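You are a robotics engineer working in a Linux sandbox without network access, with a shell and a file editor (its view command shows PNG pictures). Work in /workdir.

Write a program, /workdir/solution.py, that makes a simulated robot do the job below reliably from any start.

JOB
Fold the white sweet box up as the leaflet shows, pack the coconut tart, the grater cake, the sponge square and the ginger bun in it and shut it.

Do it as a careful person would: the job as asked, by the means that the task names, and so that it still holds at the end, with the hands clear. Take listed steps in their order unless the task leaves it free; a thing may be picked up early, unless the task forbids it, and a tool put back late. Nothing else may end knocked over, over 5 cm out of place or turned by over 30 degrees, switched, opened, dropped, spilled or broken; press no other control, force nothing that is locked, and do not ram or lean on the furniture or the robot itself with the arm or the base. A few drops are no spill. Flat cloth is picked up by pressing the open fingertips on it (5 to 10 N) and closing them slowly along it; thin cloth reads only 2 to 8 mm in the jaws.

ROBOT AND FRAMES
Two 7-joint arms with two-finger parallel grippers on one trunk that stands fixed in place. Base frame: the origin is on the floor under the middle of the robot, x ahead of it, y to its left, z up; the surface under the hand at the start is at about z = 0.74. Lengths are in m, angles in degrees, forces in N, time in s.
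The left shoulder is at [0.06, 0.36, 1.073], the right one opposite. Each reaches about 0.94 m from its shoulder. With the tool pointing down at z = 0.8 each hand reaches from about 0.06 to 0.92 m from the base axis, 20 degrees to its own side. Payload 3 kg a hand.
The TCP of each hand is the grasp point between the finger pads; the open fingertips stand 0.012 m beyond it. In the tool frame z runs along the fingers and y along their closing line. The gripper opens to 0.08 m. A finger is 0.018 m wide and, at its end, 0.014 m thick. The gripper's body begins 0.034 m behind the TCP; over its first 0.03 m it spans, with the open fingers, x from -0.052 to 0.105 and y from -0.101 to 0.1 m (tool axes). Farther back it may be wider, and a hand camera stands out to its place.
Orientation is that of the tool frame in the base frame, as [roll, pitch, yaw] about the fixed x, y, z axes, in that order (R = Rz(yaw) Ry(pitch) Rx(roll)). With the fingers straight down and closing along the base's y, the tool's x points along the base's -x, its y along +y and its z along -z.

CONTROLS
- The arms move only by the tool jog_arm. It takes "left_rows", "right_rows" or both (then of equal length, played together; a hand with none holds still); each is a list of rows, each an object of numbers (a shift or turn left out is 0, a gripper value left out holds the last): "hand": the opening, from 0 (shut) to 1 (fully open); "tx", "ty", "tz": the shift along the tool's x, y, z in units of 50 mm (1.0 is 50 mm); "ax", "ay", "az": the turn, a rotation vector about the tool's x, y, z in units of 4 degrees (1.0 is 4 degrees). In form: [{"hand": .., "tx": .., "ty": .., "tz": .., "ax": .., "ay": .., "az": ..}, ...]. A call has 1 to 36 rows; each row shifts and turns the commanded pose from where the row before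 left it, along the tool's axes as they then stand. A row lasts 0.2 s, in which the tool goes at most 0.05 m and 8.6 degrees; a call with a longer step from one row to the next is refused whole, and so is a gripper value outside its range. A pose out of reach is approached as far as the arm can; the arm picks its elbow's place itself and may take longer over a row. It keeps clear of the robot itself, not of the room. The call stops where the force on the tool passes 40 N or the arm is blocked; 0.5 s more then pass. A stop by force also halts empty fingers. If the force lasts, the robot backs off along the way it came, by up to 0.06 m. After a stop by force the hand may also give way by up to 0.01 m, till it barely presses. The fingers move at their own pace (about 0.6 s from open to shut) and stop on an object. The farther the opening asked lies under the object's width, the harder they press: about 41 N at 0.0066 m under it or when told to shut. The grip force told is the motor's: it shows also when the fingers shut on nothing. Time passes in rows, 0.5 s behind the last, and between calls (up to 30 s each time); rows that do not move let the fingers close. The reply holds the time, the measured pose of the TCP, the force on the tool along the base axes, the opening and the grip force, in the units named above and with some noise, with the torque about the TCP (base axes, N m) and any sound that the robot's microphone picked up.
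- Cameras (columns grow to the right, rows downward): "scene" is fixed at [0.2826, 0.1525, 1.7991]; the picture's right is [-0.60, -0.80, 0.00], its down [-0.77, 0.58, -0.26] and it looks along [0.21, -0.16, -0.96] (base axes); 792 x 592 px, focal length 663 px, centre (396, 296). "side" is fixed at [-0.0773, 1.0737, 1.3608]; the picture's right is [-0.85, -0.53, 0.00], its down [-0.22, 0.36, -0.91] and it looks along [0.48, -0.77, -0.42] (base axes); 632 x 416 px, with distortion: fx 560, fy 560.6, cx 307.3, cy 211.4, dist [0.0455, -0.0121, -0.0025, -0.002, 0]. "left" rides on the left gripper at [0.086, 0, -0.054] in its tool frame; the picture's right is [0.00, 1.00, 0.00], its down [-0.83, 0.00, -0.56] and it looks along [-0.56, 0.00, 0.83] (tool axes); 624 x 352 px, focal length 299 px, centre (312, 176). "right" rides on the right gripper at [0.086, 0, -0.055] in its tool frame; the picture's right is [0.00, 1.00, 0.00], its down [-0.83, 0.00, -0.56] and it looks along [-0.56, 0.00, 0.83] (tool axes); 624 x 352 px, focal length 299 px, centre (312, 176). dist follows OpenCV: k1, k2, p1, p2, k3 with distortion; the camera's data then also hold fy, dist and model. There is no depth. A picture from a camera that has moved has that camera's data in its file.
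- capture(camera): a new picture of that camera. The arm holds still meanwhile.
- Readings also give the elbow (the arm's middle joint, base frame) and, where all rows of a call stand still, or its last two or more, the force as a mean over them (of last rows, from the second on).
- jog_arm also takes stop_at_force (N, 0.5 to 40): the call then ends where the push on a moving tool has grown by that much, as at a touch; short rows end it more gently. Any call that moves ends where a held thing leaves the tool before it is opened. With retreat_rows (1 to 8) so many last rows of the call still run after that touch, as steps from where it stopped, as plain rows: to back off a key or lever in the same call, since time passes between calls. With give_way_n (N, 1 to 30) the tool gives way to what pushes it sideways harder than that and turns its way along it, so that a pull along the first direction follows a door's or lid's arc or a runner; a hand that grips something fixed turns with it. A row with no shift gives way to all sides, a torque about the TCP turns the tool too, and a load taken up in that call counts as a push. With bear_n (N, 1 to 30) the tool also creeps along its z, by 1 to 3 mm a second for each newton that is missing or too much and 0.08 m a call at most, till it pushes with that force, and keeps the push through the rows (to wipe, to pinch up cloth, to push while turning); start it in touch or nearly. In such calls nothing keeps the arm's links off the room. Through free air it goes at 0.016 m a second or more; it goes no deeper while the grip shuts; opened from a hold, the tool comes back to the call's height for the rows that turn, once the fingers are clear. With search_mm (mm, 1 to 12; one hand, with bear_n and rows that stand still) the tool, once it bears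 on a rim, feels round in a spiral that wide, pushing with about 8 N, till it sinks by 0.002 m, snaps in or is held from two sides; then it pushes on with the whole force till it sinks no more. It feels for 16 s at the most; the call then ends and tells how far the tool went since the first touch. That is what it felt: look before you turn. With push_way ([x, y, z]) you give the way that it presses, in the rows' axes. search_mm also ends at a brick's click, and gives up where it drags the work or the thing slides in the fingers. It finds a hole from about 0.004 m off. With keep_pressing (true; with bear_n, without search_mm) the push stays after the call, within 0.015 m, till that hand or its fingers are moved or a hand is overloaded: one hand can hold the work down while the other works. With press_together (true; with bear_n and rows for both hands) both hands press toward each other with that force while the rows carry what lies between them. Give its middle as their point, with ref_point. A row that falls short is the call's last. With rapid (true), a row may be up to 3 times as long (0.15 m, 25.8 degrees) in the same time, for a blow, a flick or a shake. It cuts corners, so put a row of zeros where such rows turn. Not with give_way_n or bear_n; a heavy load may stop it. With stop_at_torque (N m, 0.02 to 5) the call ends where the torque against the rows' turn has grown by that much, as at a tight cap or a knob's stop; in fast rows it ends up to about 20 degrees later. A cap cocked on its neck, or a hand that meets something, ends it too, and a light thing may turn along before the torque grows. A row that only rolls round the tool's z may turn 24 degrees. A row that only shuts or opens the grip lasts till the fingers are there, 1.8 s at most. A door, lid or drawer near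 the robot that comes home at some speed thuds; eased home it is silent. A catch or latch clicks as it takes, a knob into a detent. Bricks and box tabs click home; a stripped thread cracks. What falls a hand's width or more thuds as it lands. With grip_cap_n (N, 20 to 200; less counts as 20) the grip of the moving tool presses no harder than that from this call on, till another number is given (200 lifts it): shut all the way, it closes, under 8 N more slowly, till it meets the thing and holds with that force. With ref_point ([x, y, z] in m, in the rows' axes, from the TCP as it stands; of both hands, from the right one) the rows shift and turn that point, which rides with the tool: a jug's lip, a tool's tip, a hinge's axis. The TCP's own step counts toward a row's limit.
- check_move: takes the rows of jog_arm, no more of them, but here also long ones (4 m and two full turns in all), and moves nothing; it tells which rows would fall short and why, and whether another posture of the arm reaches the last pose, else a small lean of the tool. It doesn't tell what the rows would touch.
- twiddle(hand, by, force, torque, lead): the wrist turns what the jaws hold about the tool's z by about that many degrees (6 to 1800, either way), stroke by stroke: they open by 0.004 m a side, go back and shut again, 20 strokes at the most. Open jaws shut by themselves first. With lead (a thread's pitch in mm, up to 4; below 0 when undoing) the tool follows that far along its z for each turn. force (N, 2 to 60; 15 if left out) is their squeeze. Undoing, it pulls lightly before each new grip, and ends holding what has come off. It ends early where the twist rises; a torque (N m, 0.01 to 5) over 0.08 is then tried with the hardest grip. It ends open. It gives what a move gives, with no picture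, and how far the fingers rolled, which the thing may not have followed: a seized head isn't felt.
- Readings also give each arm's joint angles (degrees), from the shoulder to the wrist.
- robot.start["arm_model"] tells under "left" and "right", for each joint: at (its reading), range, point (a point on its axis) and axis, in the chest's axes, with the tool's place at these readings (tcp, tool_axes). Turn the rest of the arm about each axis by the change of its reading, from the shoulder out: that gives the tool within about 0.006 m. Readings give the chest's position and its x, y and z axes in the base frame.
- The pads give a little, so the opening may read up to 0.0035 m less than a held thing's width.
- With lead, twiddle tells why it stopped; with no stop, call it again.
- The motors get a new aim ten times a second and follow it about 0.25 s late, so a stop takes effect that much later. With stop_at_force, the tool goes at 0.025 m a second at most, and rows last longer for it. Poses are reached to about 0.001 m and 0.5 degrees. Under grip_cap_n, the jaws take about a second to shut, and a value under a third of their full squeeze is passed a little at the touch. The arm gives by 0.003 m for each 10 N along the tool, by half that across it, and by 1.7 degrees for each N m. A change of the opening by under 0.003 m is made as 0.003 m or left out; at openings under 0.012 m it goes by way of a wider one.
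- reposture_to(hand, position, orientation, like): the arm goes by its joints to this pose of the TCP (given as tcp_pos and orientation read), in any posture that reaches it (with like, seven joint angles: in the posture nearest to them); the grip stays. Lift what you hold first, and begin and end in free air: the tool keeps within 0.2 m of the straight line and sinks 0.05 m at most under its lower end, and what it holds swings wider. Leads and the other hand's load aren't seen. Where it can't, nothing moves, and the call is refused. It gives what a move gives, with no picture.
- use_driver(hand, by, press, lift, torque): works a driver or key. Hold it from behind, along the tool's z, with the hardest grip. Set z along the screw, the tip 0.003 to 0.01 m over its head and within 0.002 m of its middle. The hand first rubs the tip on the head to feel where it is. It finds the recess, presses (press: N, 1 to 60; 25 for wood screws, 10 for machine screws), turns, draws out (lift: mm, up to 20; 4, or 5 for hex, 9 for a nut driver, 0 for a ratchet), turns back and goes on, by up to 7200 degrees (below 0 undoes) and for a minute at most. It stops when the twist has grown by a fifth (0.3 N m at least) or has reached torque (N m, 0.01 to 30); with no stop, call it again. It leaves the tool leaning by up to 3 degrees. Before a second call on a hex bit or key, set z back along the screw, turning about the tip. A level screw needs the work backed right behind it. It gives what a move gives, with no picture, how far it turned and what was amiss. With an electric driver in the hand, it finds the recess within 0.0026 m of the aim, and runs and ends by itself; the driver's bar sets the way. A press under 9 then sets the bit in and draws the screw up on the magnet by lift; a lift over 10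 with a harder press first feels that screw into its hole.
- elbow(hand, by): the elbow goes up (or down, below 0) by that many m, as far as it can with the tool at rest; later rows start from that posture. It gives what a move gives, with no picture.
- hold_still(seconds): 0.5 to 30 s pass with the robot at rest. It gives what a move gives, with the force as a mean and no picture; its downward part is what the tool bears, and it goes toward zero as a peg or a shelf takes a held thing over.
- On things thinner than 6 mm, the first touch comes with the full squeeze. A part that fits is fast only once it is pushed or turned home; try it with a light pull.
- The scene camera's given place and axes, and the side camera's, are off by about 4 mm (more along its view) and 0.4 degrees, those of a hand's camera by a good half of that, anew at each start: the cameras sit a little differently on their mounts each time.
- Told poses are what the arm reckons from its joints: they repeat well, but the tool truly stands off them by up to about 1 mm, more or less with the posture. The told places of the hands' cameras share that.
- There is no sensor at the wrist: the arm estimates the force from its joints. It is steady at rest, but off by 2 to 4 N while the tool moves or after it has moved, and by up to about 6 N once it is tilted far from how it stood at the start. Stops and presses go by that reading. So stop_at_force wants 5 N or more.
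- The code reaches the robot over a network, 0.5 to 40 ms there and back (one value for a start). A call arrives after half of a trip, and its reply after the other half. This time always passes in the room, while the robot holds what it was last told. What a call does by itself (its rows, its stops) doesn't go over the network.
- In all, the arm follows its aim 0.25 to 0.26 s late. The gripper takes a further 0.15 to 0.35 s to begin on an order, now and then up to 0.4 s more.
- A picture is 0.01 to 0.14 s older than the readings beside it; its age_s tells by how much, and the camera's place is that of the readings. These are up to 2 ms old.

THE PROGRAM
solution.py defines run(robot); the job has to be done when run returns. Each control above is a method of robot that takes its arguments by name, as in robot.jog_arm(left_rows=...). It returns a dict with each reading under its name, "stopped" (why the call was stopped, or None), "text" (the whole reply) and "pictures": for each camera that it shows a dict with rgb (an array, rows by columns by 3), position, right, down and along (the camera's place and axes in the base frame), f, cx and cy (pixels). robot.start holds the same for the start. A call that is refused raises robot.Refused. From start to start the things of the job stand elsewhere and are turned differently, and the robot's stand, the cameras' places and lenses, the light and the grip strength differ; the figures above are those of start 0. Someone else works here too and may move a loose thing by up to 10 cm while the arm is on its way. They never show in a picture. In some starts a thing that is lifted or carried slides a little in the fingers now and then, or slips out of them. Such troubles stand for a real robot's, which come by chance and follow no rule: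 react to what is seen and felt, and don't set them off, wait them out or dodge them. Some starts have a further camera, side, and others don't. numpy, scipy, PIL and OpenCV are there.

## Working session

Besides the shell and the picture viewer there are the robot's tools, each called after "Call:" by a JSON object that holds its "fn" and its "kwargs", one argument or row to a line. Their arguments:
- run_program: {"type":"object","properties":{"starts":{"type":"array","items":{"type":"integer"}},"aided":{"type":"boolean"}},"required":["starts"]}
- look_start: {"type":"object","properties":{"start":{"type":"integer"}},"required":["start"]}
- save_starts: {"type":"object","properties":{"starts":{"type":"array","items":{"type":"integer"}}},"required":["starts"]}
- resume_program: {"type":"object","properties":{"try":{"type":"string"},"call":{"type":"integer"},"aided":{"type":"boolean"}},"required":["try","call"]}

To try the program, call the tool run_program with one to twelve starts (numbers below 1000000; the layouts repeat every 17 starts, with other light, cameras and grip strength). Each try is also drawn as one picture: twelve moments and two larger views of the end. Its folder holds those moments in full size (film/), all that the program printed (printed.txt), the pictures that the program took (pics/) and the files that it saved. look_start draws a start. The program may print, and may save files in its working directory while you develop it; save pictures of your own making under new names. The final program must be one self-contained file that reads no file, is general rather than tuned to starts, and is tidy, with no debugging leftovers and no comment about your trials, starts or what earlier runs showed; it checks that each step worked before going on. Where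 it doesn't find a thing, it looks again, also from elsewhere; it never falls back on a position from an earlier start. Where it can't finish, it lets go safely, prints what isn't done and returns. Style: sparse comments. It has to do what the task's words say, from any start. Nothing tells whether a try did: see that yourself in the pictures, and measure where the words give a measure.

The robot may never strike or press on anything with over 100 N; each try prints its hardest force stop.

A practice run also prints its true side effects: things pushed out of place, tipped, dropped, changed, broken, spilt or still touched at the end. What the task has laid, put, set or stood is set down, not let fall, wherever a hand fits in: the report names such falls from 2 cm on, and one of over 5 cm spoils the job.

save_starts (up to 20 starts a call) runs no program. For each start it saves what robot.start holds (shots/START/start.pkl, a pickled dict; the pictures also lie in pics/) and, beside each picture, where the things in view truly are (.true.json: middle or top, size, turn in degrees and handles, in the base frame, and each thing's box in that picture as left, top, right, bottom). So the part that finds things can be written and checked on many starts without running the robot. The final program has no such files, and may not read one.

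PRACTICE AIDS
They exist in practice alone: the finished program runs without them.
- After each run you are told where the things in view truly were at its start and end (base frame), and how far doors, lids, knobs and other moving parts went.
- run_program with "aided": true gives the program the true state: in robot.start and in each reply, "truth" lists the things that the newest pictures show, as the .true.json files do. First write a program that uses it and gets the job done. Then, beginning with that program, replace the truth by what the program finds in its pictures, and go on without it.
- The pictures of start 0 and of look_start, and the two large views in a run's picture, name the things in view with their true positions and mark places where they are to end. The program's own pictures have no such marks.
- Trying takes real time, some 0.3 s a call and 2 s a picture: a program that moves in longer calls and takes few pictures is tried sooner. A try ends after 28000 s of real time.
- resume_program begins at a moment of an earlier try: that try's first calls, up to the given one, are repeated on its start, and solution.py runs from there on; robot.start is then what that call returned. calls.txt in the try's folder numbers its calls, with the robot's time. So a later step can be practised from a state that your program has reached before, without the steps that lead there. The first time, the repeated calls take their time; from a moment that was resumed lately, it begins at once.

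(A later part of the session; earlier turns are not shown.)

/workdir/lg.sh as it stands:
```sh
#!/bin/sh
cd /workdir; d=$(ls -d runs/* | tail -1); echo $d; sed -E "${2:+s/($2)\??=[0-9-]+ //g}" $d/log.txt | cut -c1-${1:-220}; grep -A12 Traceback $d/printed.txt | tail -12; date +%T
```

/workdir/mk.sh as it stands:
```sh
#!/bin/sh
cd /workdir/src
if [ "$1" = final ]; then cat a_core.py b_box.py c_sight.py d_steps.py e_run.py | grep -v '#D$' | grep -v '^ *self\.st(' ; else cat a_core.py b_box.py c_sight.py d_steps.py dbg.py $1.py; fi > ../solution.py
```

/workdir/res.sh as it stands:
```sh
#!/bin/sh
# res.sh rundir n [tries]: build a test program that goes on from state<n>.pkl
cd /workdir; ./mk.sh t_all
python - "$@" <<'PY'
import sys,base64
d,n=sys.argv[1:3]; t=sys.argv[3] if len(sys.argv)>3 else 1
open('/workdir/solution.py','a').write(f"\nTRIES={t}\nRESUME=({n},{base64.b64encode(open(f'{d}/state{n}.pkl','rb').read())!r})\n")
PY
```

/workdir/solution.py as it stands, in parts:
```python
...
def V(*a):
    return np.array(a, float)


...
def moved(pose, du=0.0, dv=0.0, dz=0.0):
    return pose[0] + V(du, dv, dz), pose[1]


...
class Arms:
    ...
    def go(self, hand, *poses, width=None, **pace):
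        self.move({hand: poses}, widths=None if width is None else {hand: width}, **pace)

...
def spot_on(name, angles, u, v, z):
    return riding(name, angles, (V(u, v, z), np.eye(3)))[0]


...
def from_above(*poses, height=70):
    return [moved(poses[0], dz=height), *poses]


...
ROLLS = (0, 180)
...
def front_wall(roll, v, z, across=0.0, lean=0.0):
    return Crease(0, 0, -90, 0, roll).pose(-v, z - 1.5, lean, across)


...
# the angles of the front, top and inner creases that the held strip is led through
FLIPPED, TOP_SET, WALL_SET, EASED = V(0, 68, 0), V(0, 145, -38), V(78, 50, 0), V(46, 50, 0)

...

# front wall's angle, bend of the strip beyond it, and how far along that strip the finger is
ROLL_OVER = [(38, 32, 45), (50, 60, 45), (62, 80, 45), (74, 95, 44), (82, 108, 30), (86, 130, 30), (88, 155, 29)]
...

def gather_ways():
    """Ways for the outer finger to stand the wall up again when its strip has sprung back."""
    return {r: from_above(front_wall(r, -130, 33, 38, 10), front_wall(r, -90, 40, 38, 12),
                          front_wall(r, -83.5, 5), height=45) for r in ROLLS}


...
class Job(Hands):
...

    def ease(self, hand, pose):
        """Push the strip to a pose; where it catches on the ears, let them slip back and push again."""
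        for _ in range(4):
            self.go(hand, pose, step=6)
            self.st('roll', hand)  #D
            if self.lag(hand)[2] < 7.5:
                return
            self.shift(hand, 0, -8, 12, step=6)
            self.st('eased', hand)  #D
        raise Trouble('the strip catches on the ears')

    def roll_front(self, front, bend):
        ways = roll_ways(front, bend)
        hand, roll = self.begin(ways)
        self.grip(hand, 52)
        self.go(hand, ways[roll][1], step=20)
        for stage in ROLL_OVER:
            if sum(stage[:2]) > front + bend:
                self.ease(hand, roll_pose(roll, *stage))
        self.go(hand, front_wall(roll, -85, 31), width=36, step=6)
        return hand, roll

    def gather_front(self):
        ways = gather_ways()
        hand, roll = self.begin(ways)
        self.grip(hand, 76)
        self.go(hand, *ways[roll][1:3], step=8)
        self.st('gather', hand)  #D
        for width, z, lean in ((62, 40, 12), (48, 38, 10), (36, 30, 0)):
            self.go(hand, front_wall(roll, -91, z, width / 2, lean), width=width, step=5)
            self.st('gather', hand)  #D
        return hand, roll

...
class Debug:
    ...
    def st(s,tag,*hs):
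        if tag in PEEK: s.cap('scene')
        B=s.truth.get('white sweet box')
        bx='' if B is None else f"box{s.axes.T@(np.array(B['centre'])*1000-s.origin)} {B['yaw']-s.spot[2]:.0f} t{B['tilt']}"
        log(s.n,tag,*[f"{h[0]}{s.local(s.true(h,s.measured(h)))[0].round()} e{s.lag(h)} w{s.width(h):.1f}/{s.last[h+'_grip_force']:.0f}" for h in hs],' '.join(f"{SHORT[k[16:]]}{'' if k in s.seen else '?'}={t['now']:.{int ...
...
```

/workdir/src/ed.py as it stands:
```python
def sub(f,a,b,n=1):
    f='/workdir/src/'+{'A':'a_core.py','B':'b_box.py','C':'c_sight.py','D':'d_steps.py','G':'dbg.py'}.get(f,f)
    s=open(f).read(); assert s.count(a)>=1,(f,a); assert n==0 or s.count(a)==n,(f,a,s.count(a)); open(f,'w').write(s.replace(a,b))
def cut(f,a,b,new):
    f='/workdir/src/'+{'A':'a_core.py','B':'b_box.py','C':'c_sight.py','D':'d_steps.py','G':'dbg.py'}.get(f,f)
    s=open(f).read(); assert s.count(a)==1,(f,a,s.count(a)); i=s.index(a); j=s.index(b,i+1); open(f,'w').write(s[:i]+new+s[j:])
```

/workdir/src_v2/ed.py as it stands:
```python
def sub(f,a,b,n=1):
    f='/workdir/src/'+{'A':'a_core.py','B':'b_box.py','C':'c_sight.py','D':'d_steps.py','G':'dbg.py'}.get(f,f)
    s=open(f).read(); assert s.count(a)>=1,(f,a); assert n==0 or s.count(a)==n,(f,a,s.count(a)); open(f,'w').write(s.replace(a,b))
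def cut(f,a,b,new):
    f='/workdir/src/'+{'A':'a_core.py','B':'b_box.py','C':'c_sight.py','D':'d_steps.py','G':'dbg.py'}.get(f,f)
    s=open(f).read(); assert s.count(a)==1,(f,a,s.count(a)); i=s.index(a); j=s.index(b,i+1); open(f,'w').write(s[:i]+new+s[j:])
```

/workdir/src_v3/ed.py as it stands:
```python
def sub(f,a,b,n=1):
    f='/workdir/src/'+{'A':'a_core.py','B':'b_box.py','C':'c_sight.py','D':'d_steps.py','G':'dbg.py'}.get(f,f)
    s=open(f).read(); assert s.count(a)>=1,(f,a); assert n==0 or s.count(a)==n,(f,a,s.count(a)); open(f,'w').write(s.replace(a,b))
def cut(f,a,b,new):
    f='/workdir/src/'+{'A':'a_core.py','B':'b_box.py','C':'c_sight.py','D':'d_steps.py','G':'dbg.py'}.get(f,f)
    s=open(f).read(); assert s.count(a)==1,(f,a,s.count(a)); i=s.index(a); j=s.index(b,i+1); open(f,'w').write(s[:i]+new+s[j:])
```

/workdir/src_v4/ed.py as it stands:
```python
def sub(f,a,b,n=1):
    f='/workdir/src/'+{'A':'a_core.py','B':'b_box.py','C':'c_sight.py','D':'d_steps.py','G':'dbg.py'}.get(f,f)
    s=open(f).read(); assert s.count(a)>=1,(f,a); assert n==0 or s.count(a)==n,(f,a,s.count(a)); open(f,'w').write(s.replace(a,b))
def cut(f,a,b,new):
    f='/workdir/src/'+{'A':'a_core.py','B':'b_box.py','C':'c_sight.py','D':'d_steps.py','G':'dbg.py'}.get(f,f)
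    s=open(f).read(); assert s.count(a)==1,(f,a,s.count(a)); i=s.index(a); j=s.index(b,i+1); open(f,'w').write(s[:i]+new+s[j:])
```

```bash
cd /workdir; PYTHONPATH=src python - <<'E'
from ed import *
sub('D',"V(78, 50, 0), V(46, 50, 0)","V(76, 34, 0), V(44, 46, 0)")
cut('D',"# front wall's angle, bend of the strip","def gather_ways", '''# the front wall's angle and the bend of the strip beyond it, as the strip is pushed over
ROLL_OVER = [(35, 52), (48, 70), (60, 84), (72, 94)]
# the place (v, z) of the outer fingertip, the opening and the lean, as the strip is hooked down
HOOK_DOWN = [(-102, 45, 46, 14), (-94, 42, 38, 17), (-89, 39, 31, 18), (-89, 33, 30, 12), (-89, 27, 30, 5)]


def roll_pose(roll, front, bend):
    """The back of the inner finger on the strip's end."""
    top = min(bend - 14, 90)
    _, v, z = spot_on('inner', {'front': front, 'top': top, 'inner': bend - top}, 0, -180, 0)
    return front_wall(roll, v - 14 * (front + bend < 180), z, -26)


def hook_pose(roll, v, z, width, lean):
    """The outer finger holds the wall up while the inner one takes the strip down."""
    return front_wall(roll, v, z, width / 2, lean)


def roll_ways(front=35, bend=52):
    return {r: from_above(moved(roll_pose(r, front, bend), dv=-16), roll_pose(r, *ROLL_OVER[-1]),
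                          hook_pose(r, *HOOK_DOWN[2]), front_wall(r, -83.5, 5), height=45) for r in ROLLS}


''')
sub('D','''    def ease(self, hand, pose):''','''    def ease(self, hand, pose, width=None):''')
sub('D','''            self.go(hand, pose, step=6)
            self.st('roll', hand)''','''            self.go(hand, pose, width=width, step=6, turn=4)
            self.st('roll', hand)''')
sub('D','''            if sum(stage[:2]) > front + bend:
                self.ease(hand, roll_pose(roll, *stage))
        self.go(hand, front_wall(roll, -85, 31), width=36, step=6)
''','''            if sum(stage) > front + bend:
                self.ease(hand, roll_pose(roll, *stage))
        for v, z, width, lean in HOOK_DOWN:
            self.ease(hand, hook_pose(roll, v, z, width, lean), width)
''')
sub('D',"self.go(hand, front_wall(roll, -91, z, width / 2, lean), width=width, step=5)","self.go(hand, hook_pose(roll, -91, z, width, lean), width=width, step=5)")
sub('D','''from_above(front_wall(r, -130, 33, 38, 10), front_wall(r, -90, 40, 38, 12),''','''from_above(hook_pose(r, -130, 33, 76, 10), hook_pose(r, -90, 40, 76, 12),''')
E
./res.sh runs/152_start63 267 1; echo "Bot.fold_lid_parts=halt" >> solution.py; python -c "import solution"
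```

```text
(no output)
```

Call:
{"fn": "resume_program", "kwargs": {
  "try": "152_start63",
  "call": 267,
  "aided": true
}}

```text
start 63: the program ran to its end; ended at 504 s after 109 calls; force stops 0; side effects: none; picture: runs/156_start63/film.png
truly, at the start (base frame, m): white sweet box middle [0.57, 0.195, 0.741], turned 19.0 degrees; coconut tart middle [0.632, -0.202, 0.762], turned 55.0 degrees; white sweet box inside top [0.569, 0.197, 0.743], turned 19.0 degrees; grater cake middle [0.565, -0.155, 0.762], turned 59.0 degrees; sponge square middle [0.498, -0.108, 0.762], turned 50.0 degrees; ginger bun middle [0.43, -0.061, 0.762], turned 55.0 degrees; white sweet box left side middle [0.47, 0.16, 0.741], turned to 0.0 degrees (shut 90.0, open 0.0); white sweet box front wall middle [0.607, 0.09, 0.741], turned to -0.0 degrees (shut 90.0, open 0.0); white sweet box back wall middle [0.533, 0.3, 0.741], turned to -0.0 degrees (shut 90.0, open 0.0); white sweet box right side middle [0.67, 0.23, 0.741], turned to 0.0 degrees (shut 90.0, open 0.0); white sweet box wall top middle [0.616, 0.064, 0.741], turned to -0.0 degrees (shut 90.0, open 0.0); white sweet box left front ear middle [0.507, 0.054, 0.741], turned to -0.0 degrees (shut 90.0, open 0.0); white sweet box left back ear middle [0.433, 0.265, 0.741], turned to 0.0 degrees (shut 90.0, open 0.0); white sweet box right front ear middle [0.707, 0.124, 0.741], turned to -0.0 degrees (shut 90.0, open 0.0); white sweet box inner wall middle [0.625, 0.038, 0.741], turned to 0.0 degrees (shut 90.0, open 0.0); white sweet box right back ear middle [0.633, 0.335, 0.741], turned to 0.0 degrees (shut 90.0, open 0.0)
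truly, at the end (base frame, m): white sweet box middle [0.516, 0.181, 0.742], turned 18.0 degrees; coconut tart middle [0.632, -0.202, 0.762], turned 55.0 degrees; white sweet box inside top [0.515, 0.183, 0.743], turned 18.0 degrees; grater cake middle [0.565, -0.155, 0.762], turned 59.0 degrees; sponge square middle [0.498, -0.108, 0.762], turned 50.0 degrees; ginger bun middle [0.43, -0.061, 0.762], turned 55.0 degrees; white sweet box wall top middle [0.542, 0.102, 0.791], turned to 82.2 degrees (shut 90.0, open 0.0); white sweet box back wall middle [0.481, 0.287, 0.742], turned to -0.0 degrees (shut 90.0, open 0.0); white sweet box inner wall middle [0.541, 0.105, 0.767], turned to 96.9 degrees (shut 90.0, open 0.0); white sweet box front wall middle [0.543, 0.099, 0.766], turned to 89.5 degrees (shut 90.0, open 0.0); white sweet box left back ear middle [0.438, 0.244, 0.767], turned to 87.4 degrees (shut 90.0, open 0.0); white sweet box right back ear middle [0.541, 0.278, 0.767], turned to 87.3 degrees (shut 90.0, open 0.0); white sweet box lid middle [0.448, 0.388, 0.741], turned to 0.0 degrees (shut 90.0, open 0.0); white sweet box left side middle [0.438, 0.156, 0.766], turned to 88.8 degrees (shut 90.0, open 0.0); white sweet box right side middle [0.594, 0.207, 0.766], turned to 88.8 degrees (shut 90.0, open 0.0); white sweet box left lid wing middle [0.356, 0.361, 0.742], turned to 1.1 degrees (shut 90.0, open 0.0)
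truly, parts that move: white sweet box left side turns from 90 (shut) to 0 (open) degrees: 0 at the start, 0 to 90 on the way, 88.8 at the end; white sweet box front wall turns from 90 (shut) to 0 (open) degrees: -0 at the start, -0.2 to 90 on the way, 89.5 at the end; white sweet box back wall turns from 90 (shut) to 0 (open) degrees: -0 at the start, -0.2 to 2.4 on the way, -0 at the end; white sweet box right side turns from 90 (shut) to 0 (open) degrees: 0 at the start, 0 to 90 on the way, 88.8 at the end; white sweet box wall top turns from 90 (shut) to 0 (open) degrees: -0 at the start, -0.1 to 101 on the way, 82.2 at the end; white sweet box left front ear turns from 90 (shut) to 0 (open) degrees: -0 at the start, -0 to 108.1 on the way, 89.6 at the end; white sweet box left back ear turns from 90 (shut) to 0 (open) degrees: 0 at the start, 0 to 88.4 on the way, 87.4 at the end; white sweet box right front ear turns from 90 (shut) to 0 (open) degrees: -0 at the start, -0 to 107.5 on the way, 89.6 at the end
```

```bash
cd /workdir; ./lg.sh 200 'LW|RW|LB|RB|LID|BW'
```

```text
runs/156_start63
267 == fold_front t=368
267 == raise_front t=368
267 plan r 0 room 48
270 look rl d1 sh0.85 [515. 179.  18.] err[ 0.7 -1.   0.1]  0.3s
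273 table r[  -0. -157.   15.] e[-0.4 -1.3  3. ] w74.2/1 LF=60 LID=0.6 RF=60 RW=0.8 box[0.6 0.8 2. ] -0 t0
279 prelude r[  -0. -155.   17.] e[-0.5 -0.7  0.6] w73.9/0 LF=60 LID=0.6 FW=0.8 RF=60 RW=0.8 box[0.6 0.8 2. ] -0 t0
294 stroke r[   0. -132.   62.] e[ 0.4 -4.8  0.7] w74.5/2 LF=60 LID=0.6 FW=9 WT=28 IW=15 RF=60 RW=0.8 box[0.9 1.8 1. ] -0 t0
298 look rl d1 sh0.88 [515. 180.  18.] err[-0.3 -1.4  0.1] WT=12(11)~2.3 0.6s
301 table r[   0. -157.   15.] e[ 0.1 -1.   2. ] w74.2/1 LF=60 LID=0.6 WT=11 IW=1.0 RF=60 RW=0.8 box[0.7 1.2 2. ] -0 t0
307 prelude r[  -0. -155.   17.] e[-0.3 -0.8  0.1] w73.9/0 LF=60 LID=0.6 WT=12 IW=1.4 RF=60 RW=0.8 box[0.7 1.2 2. ] -0 t0
322 stroke r[   0. -117.   63.] e[ 0.4 -1.7  1. ] w74.2/1 LF=60 LID=0.6 FW=10 WT=48 IW=13 RF=60 RW=0.7 box[0.7 1.2 1. ] -0 t0
326 look rl d0 sh0.88 [515. 180.  18.] err[-0.2 -1.3 -0. ] WT=25(23)~2.3 0.5s
330 shut r[  -0. -177.   34.] e[-0.2  0.7  5.7] w8.4/44 LF=60 LID=0.6 WT=25 IW=10 RF=60 RW=0.7 box[0.6 1.1 2. ] -0 t0
332 flip r[  -0. -158.   55.] e[-0.2 -2.1  1.7] w2.0/44 LF=60 LID=0.6 FW=3.5 WT=50 IW=14 RF=60 RW=0.7 box[0.6 1.1 1. ] -0 t0
334 led r[   0. -118.   54.] e[ 0.2 -1.9  2.9] w2.0/44 LF=60 LID=0.6 WT=101 IW=7 RF=60 RW=0.7 box[0.6 1.1 1. ] -0 t0
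335 led r[   0. -156.   53.] e[ 0.  -0.3  0.9] w2.0/44 LF=60 LID=0.6 WT=65 IW=2.0 RF=60 RW=0.7 box[0.6 1.1 1. ] -0 t0
337 led r[  1. -84. 103.] e[ 0.6 -4.   2.2] w2.2/44 BW=1.4 LF=80 LID=0.6 FW=65 WT=49 IW=-2.5 RF=80 RW=0.7 box[0.6 1.1 4. ] 1 t2
338 led r[   0. -123.   92.] e[ 0.2 -0.8  1.6] w2.0/44 BW=0.8 LF=66 LID=0.6 FW=39 WT=50 IW=-0.4 RF=66 RW=0.7 box[0.6 1.1 3. ] -0 t1
343 look rl d1 sh0.93 [514. 180.  18.] err[-0.7 -0.8 -0.2] FW=33(34)~2.4 WT=43(51)~4.8 IW=10(-0) 0.8s
343 plan r 0 room 53
346 look rl d1 sh0.95 [515. 180.  18.] err[-0.4 -0.6 -0. ] WT=41(51) IW=11(-0) 0.3s
349 roll r[   0. -171.   86.] e[0.1 0.8 0. ] w52.1/0 LF=61 LID=0.6 FW=34 WT=54 RF=61 RW=0.7 LW?=1.1 box[0.5 0.4 2. ] -0 t0
350 roll r[   0. -141.   90.] e[ 0.1  0.  -0.4] w51.8/0 LF=68 LID=0.6 FW=44 WT=72 IW=2.7 RF=68 RW=0.7 LW?=1.1 box[0.5 0.4 2. ] -0 t0
351 roll r[  -0. -117.   85.] e[-0.3 -0.1  0.8] w51.8/0 LF=80 LID=0.6 FW=58 WT=80 IW=4 RF=80 RW=0.7 LW?=1.1 box[0.5 0.4 1. ] -0 t0
352 roll r[ -0. -99.  76.] e[-0.1  0.1  2.3] w51.8/0 LF=100 LID=0.6 FW=71 WT=84 IW=7 RF=99 RW=0.7 LW?=1.1 box[0.5 0.4 1. ] -0 t0
353 roll r[ -0. -83.  63.] e[-0.5 -0.3  0.8] w45.9/0 LF=108 LID=0.6 FW=83 WT=85 IW=6 RF=108 RW?=0.7 LW?=1.1 LS=85 box[0.5 0.4 1. ] -0 t0
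354 roll r[ -0. -79.  60.] e[-0.3  0.2  0.6] w38.1/1 LF=89 LID=0.6 FW=82 WT=89 IW=7 RF=89 RW?=0.7 LW?=1.1 LS=88 box[0.5 0.4 1. ] -0 t0
355 roll r[  0. -78.  57.] e[0.  0.4 1.5] w31.4/2 LF=90 LID=0.6 FW=88 WT=91 IW=6 RF=90 RW?=0.7 LW?=1.1 LS=89 box[0.5 0.4 1. ] -0 t0
356 roll r[  0. -76.  51.] e[0.1 1.  3. ] w31.1/0 LF=90 LID=0.6 FW=89 WT=98 IW=16 RF=90 RW?=0.7 LW?=1.1 LS=90 box[0.5 0.4 1. ] -0 t0
357 roll r[  0. -75.  42.] e[ 0.4 -0.4  2.2] w27.4/4 LF=90 LID=0.6 FW=89 WT=98 IW=39 RF=90 RW?=0.7 LW?=1.1 LS=90 box[0.5 0.4 1. ] -0 t0
358 hooked r[ -0. -73.  30.] e[-0.4  0.9  0.6] w30.0/1 LF=90 LID=0.6 FW=90 WT=97 IW=51 RF=90 RW?=0.7 LW?=1.1 LS=90 box[0.5 0.4 1. ] -0 t0
363 pinched r[  1. -84.  29.] e[ 0.6 -0.2  1.3] w9.0/44 LF=90 FW=90 WT=73 IW=107 RF=90 RW?=0.7 LW?=1.1 LS=88 RS?=90 box[1.5 0.1 2. ] -0 t0
367 light r[  0. -84.  23.] e[ 0.5 -0.3 -0.8] w9.5/7 LF=90 FW=90 WT=77 IW=103 RF=90 RW?=0.7 LW?=1.1 LS=89 RS?=90 box[1.5 0.1 2. ] -0 t0
368 jog_arm TEXT ['heard: click, click'] STOP None
371 palm r[  1. -83.  19.] e[1.4 0.2 6.2] w9.5/6 LF=90 FW=90 WT=81 IW=100 RF=90 RW?=0.7 LW?=1.1 LS=89 RS?=90 box[1.5 0.1 1. ] -0 t0
373 top r[  2. -83.  19.] e[1.6 0.7 7. ] w14.3/0 LF=90 FW=90 WT=82 IW=97 RF=90 RW?=0.7 LW?=1.1 LS=89 RS?=90 box[1.5 0.1 1. ] -0 t0
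376 == halt t=504
END t=504 pics 10
20:25:07
```

```bash
cd /workdir; ./mk.sh t_all; echo TRIES=4 >> solution.py; python -c "import solution"; cat sum.sh
```

```text
#!/bin/sh
# sum.sh NNN: short account of a run's starts
cd /workdir; for d in runs/$1_*; do echo "## $d: $(grep -c . $d/log.txt) lines; $(tail -1 $d/log.txt | cut -c1-60)"; grep -E "TROUBLE|FAILED|REFUSED|CHEAT|nudge |carry |STOP [^N]" $d/log.txt | grep -v "left the tool" | cut -c1-${2:-170}; grep -A30 Traceback $d/printed.txt | tail -4; done; date +%T
```

Call:
{"fn": "run_program", "kwargs": {
  "starts": [63,56,102,103,105,106,108,109],
  "aided": true
}}

```text
start 63: the program ran to its end; ended at 1011 s after 716 calls; force stops 0; side effects: none; picture: runs/157_start63/film.png
truly, at the start (base frame, m): white sweet box middle [0.57, 0.195, 0.741], turned 19.0 degrees; coconut tart middle [0.632, -0.202, 0.762], turned 55.0 degrees; white sweet box inside top [0.569, 0.197, 0.743], turned 19.0 degrees; grater cake middle [0.565, -0.155, 0.762], turned 59.0 degrees; sponge square middle [0.498, -0.108, 0.762], turned 50.0 degrees; ginger bun middle [0.43, -0.061, 0.762], turned 55.0 degrees; white sweet box left side middle [0.47, 0.16, 0.741], turned to 0.0 degrees (shut 90.0, open 0.0); white sweet box front wall middle [0.607, 0.09, 0.741], turned to -0.0 degrees (shut 90.0, open 0.0); white sweet box back wall middle [0.533, 0.3, 0.741], turned to -0.0 degrees (shut 90.0, open 0.0); white sweet box right side middle [0.67, 0.23, 0.741], turned to 0.0 degrees (shut 90.0, open 0.0); white sweet box wall top middle [0.616, 0.064, 0.741], turned to -0.0 degrees (shut 90.0, open 0.0); white sweet box left front ear middle [0.507, 0.054, 0.741], turned to -0.0 degrees (shut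 90.0, open 0.0); white sweet box left back ear middle [0.433, 0.265, 0.741], turned to 0.0 degrees (shut 90.0, open 0.0); white sweet box right front ear middle [0.707, 0.124, 0.741], turned to -0.0 degrees (shut 90.0, open 0.0); white sweet box inner wall middle [0.625, 0.038, 0.741], turned to 0.0 degrees (shut 90.0, open 0.0); white sweet box right back ear middle [0.633, 0.335, 0.741], turned to 0.0 degrees (shut 90.0, open 0.0)
truly, at the end (base frame, m): white sweet box middle [0.561, 0.118, 0.741], turned 20.0 degrees; coconut tart middle [0.581, 0.165, 0.753], turned 122.0 degrees; white sweet box inside top [0.561, 0.119, 0.743], turned 20.0 degrees; grater cake middle [0.518, 0.14, 0.753], turned -114.0 degrees; sponge square middle [0.602, 0.101, 0.753], turned 65.0 degrees; ginger bun middle [0.541, 0.077, 0.753], turned 121.0 degrees
truly, parts that move: white sweet box left side turns from 90 (shut) to 0 (open) degrees: 0 at the start, -0.1 to 150.8 on the way, 89.3 at the end; white sweet box front wall turns from 90 (shut) to 0 (open) degrees: -0 at the start, -0.2 to 90.3 on the way, 89.6 at the end; white sweet box back wall turns from 90 (shut) to 0 (open) degrees: -0 at the start, -0.8 to 90.5 on the way, 90.5 at the end; white sweet box right side turns from 90 (shut) to 0 (open) degrees: 0 at the start, 0 to 149.8 on the way, 88.7 at the end; white sweet box wall top turns from 90 (shut) to 0 (open) degrees: -0 at the start, -0.1 to 98.3 on the way, 77.8 at the end; white sweet box left front ear turns from 90 (shut) to 0 (open) degrees: -0 at the start, -37.1 to 120.9 on the way, 89.6 at the end; white sweet box left back ear turns from 90 (shut) to 0 (open) degrees: 0 at the start, -37.6 to 154.4 on the way, 90 at the end; white sweet box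 right front ear turns from 90 (shut) to 0 (open) degrees: -0 at the start, -33 to 120.9 on the way, 89.6 at the end
While packing the coconut tart: the coconut tart is not between the jaws
Done.

start 56: the program ran to its end; ended at 934 s after 667 calls; force stops 0; side effects: none; picture: runs/157_start56/film.png
truly, at the start (base frame, m): white sweet box middle [0.615, 0.233, 0.741], turned -31.0 degrees; coconut tart middle [0.789, -0.263, 0.762], turned 23.0 degrees; white sweet box inside top [0.616, 0.235, 0.743], turned -31.0 degrees; grater cake middle [0.757, -0.187, 0.762], turned 27.0 degrees; sponge square middle [0.725, -0.112, 0.762], turned 18.0 degrees; ginger bun middle [0.693, -0.036, 0.762], turned 23.0 degrees; white sweet box left side middle [0.524, 0.288, 0.741], turned to 0.0 degrees (shut 90.0, open 0.0); white sweet box left back ear middle [0.581, 0.383, 0.741], turned to 0.0 degrees (shut 90.0, open 0.0); white sweet box left front ear middle [0.466, 0.191, 0.741], turned to -0.0 degrees (shut 90.0, open 0.0); white sweet box back wall middle [0.672, 0.329, 0.741], turned to -0.0 degrees (shut 90.0, open 0.0); white sweet box front wall middle [0.558, 0.138, 0.741], turned to -0.0 degrees (shut 90.0, open 0.0); white sweet box wall top middle [0.544, 0.114, 0.741], turned to -0.0 degrees (shut 90.0, open 0.0); white sweet box right side middle [0.706, 0.179, 0.741], turned to 0.0 degrees (shut 90.0, open 0.0); white sweet box inner wall middle [0.53, 0.09, 0.741], turned to 0.0 degrees (shut 90.0, open 0.0); white sweet box right back ear middle [0.763, 0.274, 0.741], turned to 0.0 degrees (shut 90.0, open 0.0); white sweet box right front ear middle [0.648, 0.082, 0.741], turned to -0.0 degrees (shut 90.0, open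 0.0)
truly, at the end (base frame, m): white sweet box middle [0.562, 0.119, 0.741], turned 20.0 degrees; coconut tart middle [0.581, 0.164, 0.753], turned 88.0 degrees; white sweet box inside top [0.561, 0.121, 0.743], turned 20.0 degrees; grater cake middle [0.515, 0.142, 0.753], turned 155.0 degrees; sponge square middle [0.606, 0.099, 0.753], turned 64.0 degrees; ginger bun middle [0.541, 0.078, 0.753], turned 88.0 degrees
truly, parts that move: white sweet box left side turns from 90 (shut) to 0 (open) degrees: 0 at the start, -0.1 to 149.9 on the way, 89.3 at the end; white sweet box left back ear turns from 90 (shut) to 0 (open) degrees: 0 at the start, -34.2 to 155.1 on the way, 90 at the end; white sweet box left front ear turns from 90 (shut) to 0 (open) degrees: -0 at the start, -33.7 to 115.3 on the way, 89.6 at the end; white sweet box back wall turns from 90 (shut) to 0 (open) degrees: -0 at the start, -0.9 to 90.5 on the way, 90.5 at the end; white sweet box front wall turns from 90 (shut) to 0 (open) degrees: -0 at the start, -0.5 to 90.5 on the way, 89.5 at the end; white sweet box wall top turns from 90 (shut) to 0 (open) degrees: -0 at the start, -0.1 to 97.5 on the way, 81.2 at the end; white sweet box right side turns from 90 (shut) to 0 (open) degrees: 0 at the start, 0 to 148.5 on the way, 88.9 at the end; white sweet box inner wall turns from 90 (shut) to 0 (open) degrees: 0 at the start, 0 to 110.6 on the way, 97.9 at the end
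Done.

start 102: the program ran to its end; ended at 958 s after 690 calls; force stops 0; side effects: none; picture: runs/157_start102/film.png
truly, at the start (base frame, m): white sweet box middle [0.533, 0.143, 0.741], turned 5.0 degrees; coconut tart middle [0.629, -0.336, 0.762], turned 9.0 degrees; white sweet box inside top [0.533, 0.145, 0.743], turned 5.0 degrees; grater cake middle [0.616, -0.255, 0.762], turned 13.0 degrees; sponge square middle [0.604, -0.174, 0.762], turned 4.0 degrees; ginger bun middle [0.591, -0.093, 0.762], turned 9.0 degrees; cooling board middle [0.61, -0.214, 0.746], turned 9.0 degrees; white sweet box back wall middle [0.525, 0.254, 0.741], turned to -0.0 degrees (shut 90.0, open 0.0); white sweet box right side middle [0.639, 0.152, 0.741], turned to 0.0 degrees (shut 90.0, open 0.0); white sweet box left side middle [0.428, 0.135, 0.741], turned to -0.0 degrees (shut 90.0, open 0.0); white sweet box right back ear middle [0.63, 0.262, 0.741], turned to 0.0 degrees (shut 90.0, open 0.0); white sweet box left back ear middle [0.419, 0.245, 0.741], turned to 0.0 degrees (shut 90.0, open 0.0); white sweet box front wall middle [0.542, 0.032, 0.741], turned to -0.0 degrees (shut 90.0, open 0.0); white sweet box wall top middle [0.544, 0.005, 0.741], turned to -0.0 degrees (shut 90.0, open 0.0); white sweet box right front ear middle [0.648, 0.04, 0.741], turned to -0.0 degrees (shut 90.0, open 0.0); white sweet box left front ear middle [0.437, 0.023, 0.741], turned to -0.0 degrees (shut 90.0, open 0.0)
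truly, at the end (base frame, m): white sweet box middle [0.563, 0.118, 0.741], turned 20.0 degrees; coconut tart middle [0.583, 0.164, 0.753], turned 29.0 degrees; white sweet box inside top [0.563, 0.12, 0.743], turned 20.0 degrees; grater cake middle [0.518, 0.14, 0.753], turned 155.0 degrees; sponge square middle [0.607, 0.099, 0.753], turned 155.0 degrees; ginger bun middle [0.543, 0.075, 0.753], turned 74.0 degrees
truly, parts that move: white sweet box back wall turns from 90 (shut) to 0 (open) degrees: -0 at the start, -1.3 to 90.5 on the way, 90.5 at the end; white sweet box right side turns from 90 (shut) to 0 (open) degrees: 0 at the start, 0 to 147.3 on the way, 89.3 at the end; white sweet box left side turns from 90 (shut) to 0 (open) degrees: -0 at the start, -0.1 to 150 on the way, 89.3 at the end; white sweet box right back ear turns from 90 (shut) to 0 (open) degrees: 0 at the start, -25.8 to 155.1 on the way, 89 at the end; white sweet box left back ear turns from 90 (shut) to 0 (open) degrees: 0 at the start, -34.7 to 155 on the way, 90 at the end; white sweet box front wall turns from 90 (shut) to 0 (open) degrees: -0 at the start, -0.2 to 90.5 on the way, 89.5 at the end; white sweet box wall top turns from 90 (shut) to 0 (open) degrees: -0 at the start, -0.1 to 98.4 on the way, 79.8 at the end; white sweet box right front ear turns from 90 (shut) to 0 (open) degrees: -0 at the start, -25.4 to 116.3 on the way, 89.6 at the end
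While rolling the front wall over: the front rests at 11 degrees
Done.

start 103: the program ran to its end; ended at 1190 s after 794 calls; force stops 0; side effects: none; picture: runs/157_start103/film.png
truly, at the start (base frame, m): white sweet box middle [0.382, 0.224, 0.741], turned -16.0 degrees; coconut tart middle [0.568, -0.017, 0.762], turned -162.0 degrees; white sweet box inside top [0.383, 0.226, 0.743], turned -16.0 degrees; grater cake middle [0.593, -0.095, 0.762], turned -158.0 degrees; sponge square middle [0.619, -0.173, 0.762], turned -167.0 degrees; ginger bun middle [0.644, -0.251, 0.762], turned -162.0 degrees; white sweet box right side middle [0.485, 0.195, 0.741], turned to 0.0 degrees (shut 90.0, open 0.0); white sweet box right back ear middle [0.514, 0.302, 0.741], turned to 0.0 degrees (shut 90.0, open 0.0); white sweet box right front ear middle [0.454, 0.087, 0.741], turned to -0.0 degrees (shut 90.0, open 0.0); white sweet box back wall middle [0.412, 0.331, 0.741], turned to -0.0 degrees (shut 90.0, open 0.0); white sweet box front wall middle [0.352, 0.117, 0.741], turned to -0.0 degrees (shut 90.0, open 0.0); white sweet box wall top middle [0.345, 0.09, 0.741], turned to -0.0 degrees (shut 90.0, open 0.0); cooling board middle [0.606, -0.134, 0.746], turned -162.0 degrees; white sweet box inner wall middle [0.337, 0.064, 0.741], turned to 0.0 degrees (shut 90.0, open 0.0); white sweet box right lid wing middle [0.534, 0.41, 0.741], turned to 0.0 degrees (shut 90.0, open 0.0); white sweet box left side middle [0.28, 0.253, 0.741], turned to 0.0 degrees (shut 90.0, open 0.0)
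truly, at the end (base frame, m): white sweet box middle [0.497, 0.149, 0.741], turned 20.0 degrees; coconut tart middle [0.517, 0.195, 0.753], turned -97.0 degrees; white sweet box inside top [0.496, 0.151, 0.743], turned 20.0 degrees; grater cake middle [0.449, 0.172, 0.753], turned -26.0 degrees; sponge square middle [0.539, 0.131, 0.753], turned -25.0 degrees; ginger bun middle [0.476, 0.106, 0.753], turned -98.0 degrees
truly, parts that move: white sweet box right side turns from 90 (shut) to 0 (open) degrees: 0 at the start, 0 to 149.7 on the way, 89.4 at the end; white sweet box right back ear turns from 90 (shut) to 0 (open) degrees: 0 at the start, -32.9 to 154.5 on the way, 89.9 at the end; white sweet box right front ear turns from 90 (shut) to 0 (open) degrees: -0 at the start, -32.4 to 112.4 on the way, 89.6 at the end; white sweet box back wall turns from 90 (shut) to 0 (open) degrees: -0 at the start, -1 to 90.5 on the way, 90.4 at the end; white sweet box front wall turns from 90 (shut) to 0 (open) degrees: -0 at the start, -0.2 to 90.3 on the way, 89.4 at the end; white sweet box wall top turns from 90 (shut) to 0 (open) degrees: -0 at the start, -0.1 to 100.2 on the way, 83.3 at the end; white sweet box inner wall turns from 90 (shut) to 0 (open) degrees: 0 at the start, -1.7 to 108.8 on the way, 95.8 at the end; white sweet box right lid wing turns from 90 (shut) to 0 (open) degrees: 0 at the start, 0 to 121.3 on the way, 87.8 at the end
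While shutting the lid: the lid rests at 77 degrees
While shutting the lid: the lid rests at 78 degrees
While shutting the lid: the lid rests at 77 degrees
While shutting the lid: the lid rests at 77 degrees
Not done: shutting the lid

start 105: the program ran to its end; ended at 897 s after 652 calls; force stops 0; side effects: none; picture: runs/157_start105/film.png
truly, at the start (base frame, m): white sweet box middle [0.501, 0.208, 0.741], turned -7.0 degrees; coconut tart middle [0.635, -0.133, 0.762], turned 162.0 degrees; white sweet box inside top [0.501, 0.21, 0.743], turned -7.0 degrees; grater cake middle [0.609, -0.211, 0.762], turned 166.0 degrees; sponge square middle [0.583, -0.288, 0.762], turned 157.0 degrees; ginger bun middle [0.557, -0.366, 0.762], turned 162.0 degrees; cooling board middle [0.596, -0.25, 0.746], turned 162.0 degrees; white sweet box right side middle [0.606, 0.194, 0.741], turned to 0.0 degrees (shut 90.0, open 0.0); white sweet box right back ear middle [0.62, 0.304, 0.741], turned to 0.0 degrees (shut 90.0, open 0.0); white sweet box back wall middle [0.515, 0.318, 0.741], turned to -0.0 degrees (shut 90.0, open 0.0); white sweet box right front ear middle [0.592, 0.083, 0.741], turned to -0.0 degrees (shut 90.0, open 0.0); white sweet box right lid wing middle [0.624, 0.414, 0.741], turned to 0.0 degrees (shut 90.0, open 0.0); leaflet middle [0.872, 0.053, 0.873], turned -83.0 degrees; white sweet box front wall middle [0.487, 0.097, 0.741], turned to -0.0 degrees (shut 90.0, open 0.0); white sweet box lid middle [0.528, 0.423, 0.741], turned to 0.0 degrees (shut 90.0, open 0.0); white sweet box wall top middle [0.483, 0.07, 0.741], turned to -0.0 degrees (shut 90.0, open 0.0)
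truly, at the end (base frame, m): white sweet box middle [0.562, 0.117, 0.741], turned 20.0 degrees; coconut tart middle [0.582, 0.164, 0.753], turned -133.0 degrees; white sweet box inside top [0.561, 0.118, 0.743], turned 20.0 degrees; grater cake middle [0.516, 0.139, 0.753], turned -25.0 degrees; sponge square middle [0.606, 0.098, 0.753], turned -115.0 degrees; ginger bun middle [0.542, 0.074, 0.753], turned -133.0 degrees
truly, parts that move: white sweet box right side turns from 90 (shut) to 0 (open) degrees: 0 at the start, 0 to 149.6 on the way, 89.3 at the end; white sweet box right back ear turns from 90 (shut) to 0 (open) degrees: 0 at the start, -32.5 to 154.9 on the way, 89.1 at the end; white sweet box back wall turns from 90 (shut) to 0 (open) degrees: -0 at the start, -1 to 90.5 on the way, 90.5 at the end; white sweet box right front ear turns from 90 (shut) to 0 (open) degrees: -0 at the start, -31.9 to 112.3 on the way, 89.6 at the end; white sweet box right lid wing turns from 90 (shut) to 0 (open) degrees: 0 at the start, 0 to 120.5 on the way, 87.8 at the end; white sweet box front wall turns from 90 (shut) to 0 (open) degrees: -0 at the start, -0.1 to 90.5 on the way, 89.5 at the end; white sweet box lid turns from 90 (shut) to 0 (open) degrees: 0 at the start, -6.2 to 90.7 on the way, 90.7 at the end; white sweet box wall top turns from 90 (shut) to 0 (open) degrees: -0 at the start, -0.1 to 101 on the way, 82.9 at the end
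Done.

start 106: the program ran to its end; ended at 1229 s after 861 calls; force stops 0; side effects: grater cake was let fall 4 cm into its place; picture: runs/157_start106/film.png
truly, at the start (base frame, m): white sweet box middle [0.65, 0.253, 0.741], turned 14.0 degrees; coconut tart middle [0.616, -0.118, 0.762], turned 177.0 degrees; white sweet box inside top [0.65, 0.254, 0.743], turned 14.0 degrees; grater cake middle [0.612, -0.2, 0.762], turned -179.0 degrees; sponge square middle [0.607, -0.282, 0.762], turned 172.0 degrees; ginger bun middle [0.602, -0.364, 0.762], turned 177.0 degrees; white sweet box left front ear middle [0.574, 0.118, 0.741], turned to -0.0 degrees (shut 90.0, open 0.0); white sweet box left side middle [0.547, 0.228, 0.741], turned to 0.0 degrees (shut 90.0, open 0.0); white sweet box front wall middle [0.677, 0.145, 0.741], turned to -0.0 degrees (shut 90.0, open 0.0); white sweet box wall top middle [0.683, 0.117, 0.741], turned to -0.0 degrees (shut 90.0, open 0.0); white sweet box inner wall middle [0.69, 0.091, 0.741], turned to 0.0 degrees (shut 90.0, open 0.0); white sweet box left back ear middle [0.521, 0.335, 0.741], turned to 0.0 degrees (shut 90.0, open 0.0); cooling board middle [0.609, -0.241, 0.746], turned 177.0 degrees; white sweet box back wall middle [0.624, 0.361, 0.741], turned to -0.0 degrees (shut 90.0, open 0.0); white sweet box right front ear middle [0.78, 0.168, 0.741], turned to -0.0 degrees (shut 90.0, open 0.0); white sweet box right side middle [0.754, 0.278, 0.741], turned to 0.0 degrees (shut 90.0, open 0.0)
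truly, at the end (base frame, m): white sweet box middle [0.56, 0.12, 0.741], turned 20.0 degrees; coconut tart middle [0.581, 0.167, 0.753], turned -119.0 degrees; white sweet box inside top [0.56, 0.121, 0.743], turned 20.0 degrees; grater cake middle [0.543, 0.049, 0.766], turned -83.0 degrees; sponge square middle [0.607, -0.282, 0.762], turned 172.0 degrees; ginger bun middle [0.602, -0.364, 0.762], turned 177.0 degrees; white sweet box lid flap middle [0.5, 0.285, 0.927], turned to 100.2 degrees (shut 90.0, open 0.0); white sweet box right lid wing middle [0.592, 0.286, 0.859], turned to 60.6 degrees (shut 90.0, open 0.0)
truly, parts that move: white sweet box left front ear turns from 90 (shut) to 0 (open) degrees: -0 at the start, -32.6 to 111 on the way, 89.6 at the end; white sweet box left side turns from 90 (shut) to 0 (open) degrees: 0 at the start, 0 to 149.7 on the way, 88.9 at the end; white sweet box front wall turns from 90 (shut) to 0 (open) degrees: -0 at the start, -0.1 to 90.3 on the way, 89.4 at the end; white sweet box wall top turns from 90 (shut) to 0 (open) degrees: -0 at the start, -0.2 to 102.1 on the way, 83.2 at the end; white sweet box inner wall turns from 90 (shut) to 0 (open) degrees: 0 at the start, -3.7 to 109.9 on the way, 95.9 at the end; white sweet box left back ear turns from 90 (shut) to 0 (open) degrees: 0 at the start, -33.2 to 154.6 on the way, 88.2 at the end; white sweet box back wall turns from 90 (shut) to 0 (open) degrees: -0 at the start, -1.2 to 43.9 on the way, 43.7 at the end; white sweet box right front ear turns from 90 (shut) to 0 (open) degrees: -0 at the start, -27.8 to 111.4 on the way, 89.6 at the end
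While folding the near side: the near side rests at 48 degrees
While rolling the front wall over: the card is not in the jaws
While packing the grater cake: the grater cake is not between the jaws
While packing the grater cake: the grater cake does not stay put
While packing the grater cake: the grater cake does not stay put
While packing the grater cake: the grater cake does not stay put
Not done: packing the grater cake; packing the sponge square; packing the ginger bun; tucking the wings in; shutting the lid

start 108: the program ran to its end; ended at 572 s after 414 calls; force stops 0; side effects: sweet box front is still touched; sweet box inner is still touched; picture: runs/157_start108/film.png
truly, at the start (base frame, m): white sweet box middle [0.603, 0.341, 0.741], turned 6.0 degrees; coconut tart middle [0.766, 0.051, 0.762], turned 108.0 degrees; white sweet box inside top [0.603, 0.343, 0.743], turned 6.0 degrees; grater cake middle [0.688, 0.026, 0.762], turned 112.0 degrees; sponge square middle [0.61, 0.0, 0.762], turned 103.0 degrees; ginger bun middle [0.532, -0.026, 0.762], turned 108.0 degrees; white sweet box left back ear middle [0.487, 0.441, 0.741], turned to 0.0 degrees (shut 90.0, open 0.0); white sweet box left side middle [0.498, 0.33, 0.741], turned to 0.0 degrees (shut 90.0, open 0.0); white sweet box back wall middle [0.592, 0.452, 0.741], turned to -0.0 degrees (shut 90.0, open 0.0); white sweet box left lid wing middle [0.485, 0.551, 0.741], turned to 0.0 degrees (shut 90.0, open 0.0); white sweet box lid middle [0.581, 0.557, 0.741], turned to 0.0 degrees (shut 90.0, open 0.0); white sweet box left front ear middle [0.509, 0.219, 0.741], turned to -0.0 degrees (shut 90.0, open 0.0); white sweet box right back ear middle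 [0.697, 0.462, 0.741], turned to 0.0 degrees (shut 90.0, open 0.0); white sweet box right side middle [0.709, 0.352, 0.741], turned to 0.0 degrees (shut 90.0, open 0.0); white sweet box front wall middle [0.615, 0.231, 0.741], turned to -0.0 degrees (shut 90.0, open 0.0); white sweet box wall top middle [0.618, 0.203, 0.741], turned to -0.0 degrees (shut 90.0, open 0.0)
truly, at the end (base frame, m): white sweet box middle [0.558, 0.262, 0.813], turned -20.0 degrees; coconut tart middle [0.766, 0.051, 0.762], turned 108.0 degrees; white sweet box inside top [0.559, 0.262, 0.815], turned -20.0 degrees; grater cake middle [0.688, 0.026, 0.762], turned 112.0 degrees; sponge square middle [0.61, 0.0, 0.762], turned 103.0 degrees; ginger bun middle [0.532, -0.026, 0.762], turned 108.0 degrees; white sweet box wall top middle [0.526, 0.171, 0.816], turned to 84.2 degrees (shut 90.0, open 0.0); white sweet box inner wall middle [0.53, 0.184, 0.797], turned to 96.3 degrees (shut 90.0, open 0.0); white sweet box front wall middle [0.529, 0.179, 0.793], turned to 89.5 degrees (shut 90.0, open 0.0); white sweet box right front ear middle [0.579, 0.164, 0.795], turned to 89.6 degrees (shut 90.0, open 0.0); white sweet box left front ear middle [0.48, 0.199, 0.795], turned to 89.6 degrees (shut 90.0, open 0.0); white sweet box lid flap middle [0.655, 0.531, 0.954], turned to 0.0 degrees (shut 90.0, open 0.0); white sweet box right side middle [0.631, 0.223, 0.835], turned to 89.1 degrees (shut 90.0, open 0.0); white sweet box left side middle [0.477, 0.278, 0.835], turned to 89.1 degrees (shut 90.0, open 0.0); white sweet box right back ear middle [0.63, 0.302, 0.875], turned to 87.5 degrees (shut 90.0, open 0.0); white sweet box left back ear middle [0.528, 0.338, 0.876], turned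 to 87.5 degrees (shut 90.0, open 0.0)
truly, parts that move: white sweet box left back ear turns from 90 (shut) to 0 (open) degrees: 0 at the start, -36.2 to 154.7 on the way, 87.5 at the end; white sweet box left side turns from 90 (shut) to 0 (open) degrees: 0 at the start, -0.1 to 150.4 on the way, 89.1 at the end; white sweet box back wall turns from 90 (shut) to 0 (open) degrees: -0 at the start, -1 to 3.9 on the way, 0.1 at the end; white sweet box left lid wing turns from 90 (shut) to 0 (open) degrees: 0 at the start, 0 to 1.4 on the way, 1.1 at the end; white sweet box lid turns from 90 (shut) to 0 (open) degrees: 0 at the start, -1.3 to 0.5 on the way, -1.3 at the end; white sweet box left front ear turns from 90 (shut) to 0 (open) degrees: -0 at the start, -35.7 to 114.6 on the way, 89.6 at the end; white sweet box right back ear turns from 90 (shut) to 0 (open) degrees: 0 at the start, -28.7 to 154.8 on the way, 87.5 at the end; white sweet box right side turns from 90 (shut) to 0 (open) degrees: 0 at the start, 0 to 148.5 on the way, 89.1 at the end
While folding the far side: the far side rests at 49 degrees
While folding the back wall, the flap and the wings: a pose was out of reach
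While folding the back wall, the flap and the wings: a pose was out of reach
While folding the back wall, the flap and the wings: a pose was out of reach
While folding the back wall, the flap and the wings: a pose was out of reach
Not done: folding the back wall, the flap and the wings; bending the lid; packing the coconut tart; packing the grater cake; packing the sponge square; packing the ginger bun; tucking the wings in; shutting the lid

start 109: the program ran to its end; ended at 936 s after 686 calls; force stops 0; side effects: none; picture: runs/157_start109/film.png
truly, at the start (base frame, m): white sweet box middle [0.593, 0.156, 0.741], turned 24.0 degrees; coconut tart middle [0.559, -0.189, 0.762], turned -154.0 degrees; white sweet box inside top [0.592, 0.157, 0.743], turned 24.0 degrees; grater cake middle [0.594, -0.263, 0.762], turned -150.0 degrees; sponge square middle [0.63, -0.337, 0.762], turned -159.0 degrees; ginger bun middle [0.665, -0.411, 0.762], turned -154.0 degrees; cooling board middle [0.612, -0.3, 0.746], turned -154.0 degrees; white sweet box left side middle [0.496, 0.113, 0.741], turned to 0.0 degrees (shut 90.0, open 0.0); white sweet box left front ear middle [0.541, 0.01, 0.741], turned to -0.0 degrees (shut 90.0, open 0.0); white sweet box front wall middle [0.637, 0.054, 0.741], turned to -0.0 degrees (shut 90.0, open 0.0); white sweet box wall top middle [0.648, 0.028, 0.741], turned to -0.0 degrees (shut 90.0, open 0.0); white sweet box left back ear middle [0.451, 0.215, 0.741], turned to 0.0 degrees (shut 90.0, open 0.0); white sweet box inner wall middle [0.659, 0.003, 0.741], turned to 0.0 degrees (shut 90.0, open 0.0); white sweet box back wall middle [0.548, 0.258, 0.741], turned to -0.0 degrees (shut 90.0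, open 0.0); white sweet box right side middle [0.69, 0.198, 0.741], turned to 0.0 degrees (shut 90.0, open 0.0); white sweet box right front ear middle [0.735, 0.095, 0.741], turned to -0.0 degrees (shut 90.0, open 0.0)
truly, at the end (base frame, m): white sweet box middle [0.563, 0.117, 0.741], turned 21.0 degrees; coconut tart middle [0.583, 0.164, 0.753], turned -134.0 degrees; white sweet box inside top [0.562, 0.118, 0.743], turned 21.0 degrees; grater cake middle [0.516, 0.139, 0.753], turned -24.0 degrees; sponge square middle [0.606, 0.097, 0.753], turned -115.0 degrees; ginger bun middle [0.545, 0.076, 0.753], turned -80.0 degrees
truly, parts that move: white sweet box left side turns from 90 (shut) to 0 (open) degrees: 0 at the start, -0.1 to 150.4 on the way, 89.4 at the end; white sweet box left front ear turns from 90 (shut) to 0 (open) degrees: -0 at the start, -35.5 to 118.8 on the way, 89.6 at the end; white sweet box front wall turns from 90 (shut) to 0 (open) degrees: -0 at the start, -0.2 to 90.5 on the way, 89.5 at the end; white sweet box wall top turns from 90 (shut) to 0 (open) degrees: -0 at the start, -0.1 to 97.3 on the way, 81.6 at the end; white sweet box left back ear turns from 90 (shut) to 0 (open) degrees: 0 at the start, -35.9 to 154.2 on the way, 90 at the end; white sweet box inner wall turns from 90 (shut) to 0 (open) degrees: 0 at the start, 0 to 109.5 on the way, 97.4 at the end; white sweet box back wall turns from 90 (shut) to 0 (open) degrees: -0 at the start, -1.1 to 90.4 on the way, 90.4 at the end; white sweet box right side turns from 90 (shut) to 0 (open) degrees: 0 at the start, -0.1 to 148.7 on the way, 88.9 at the end
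Done.
```

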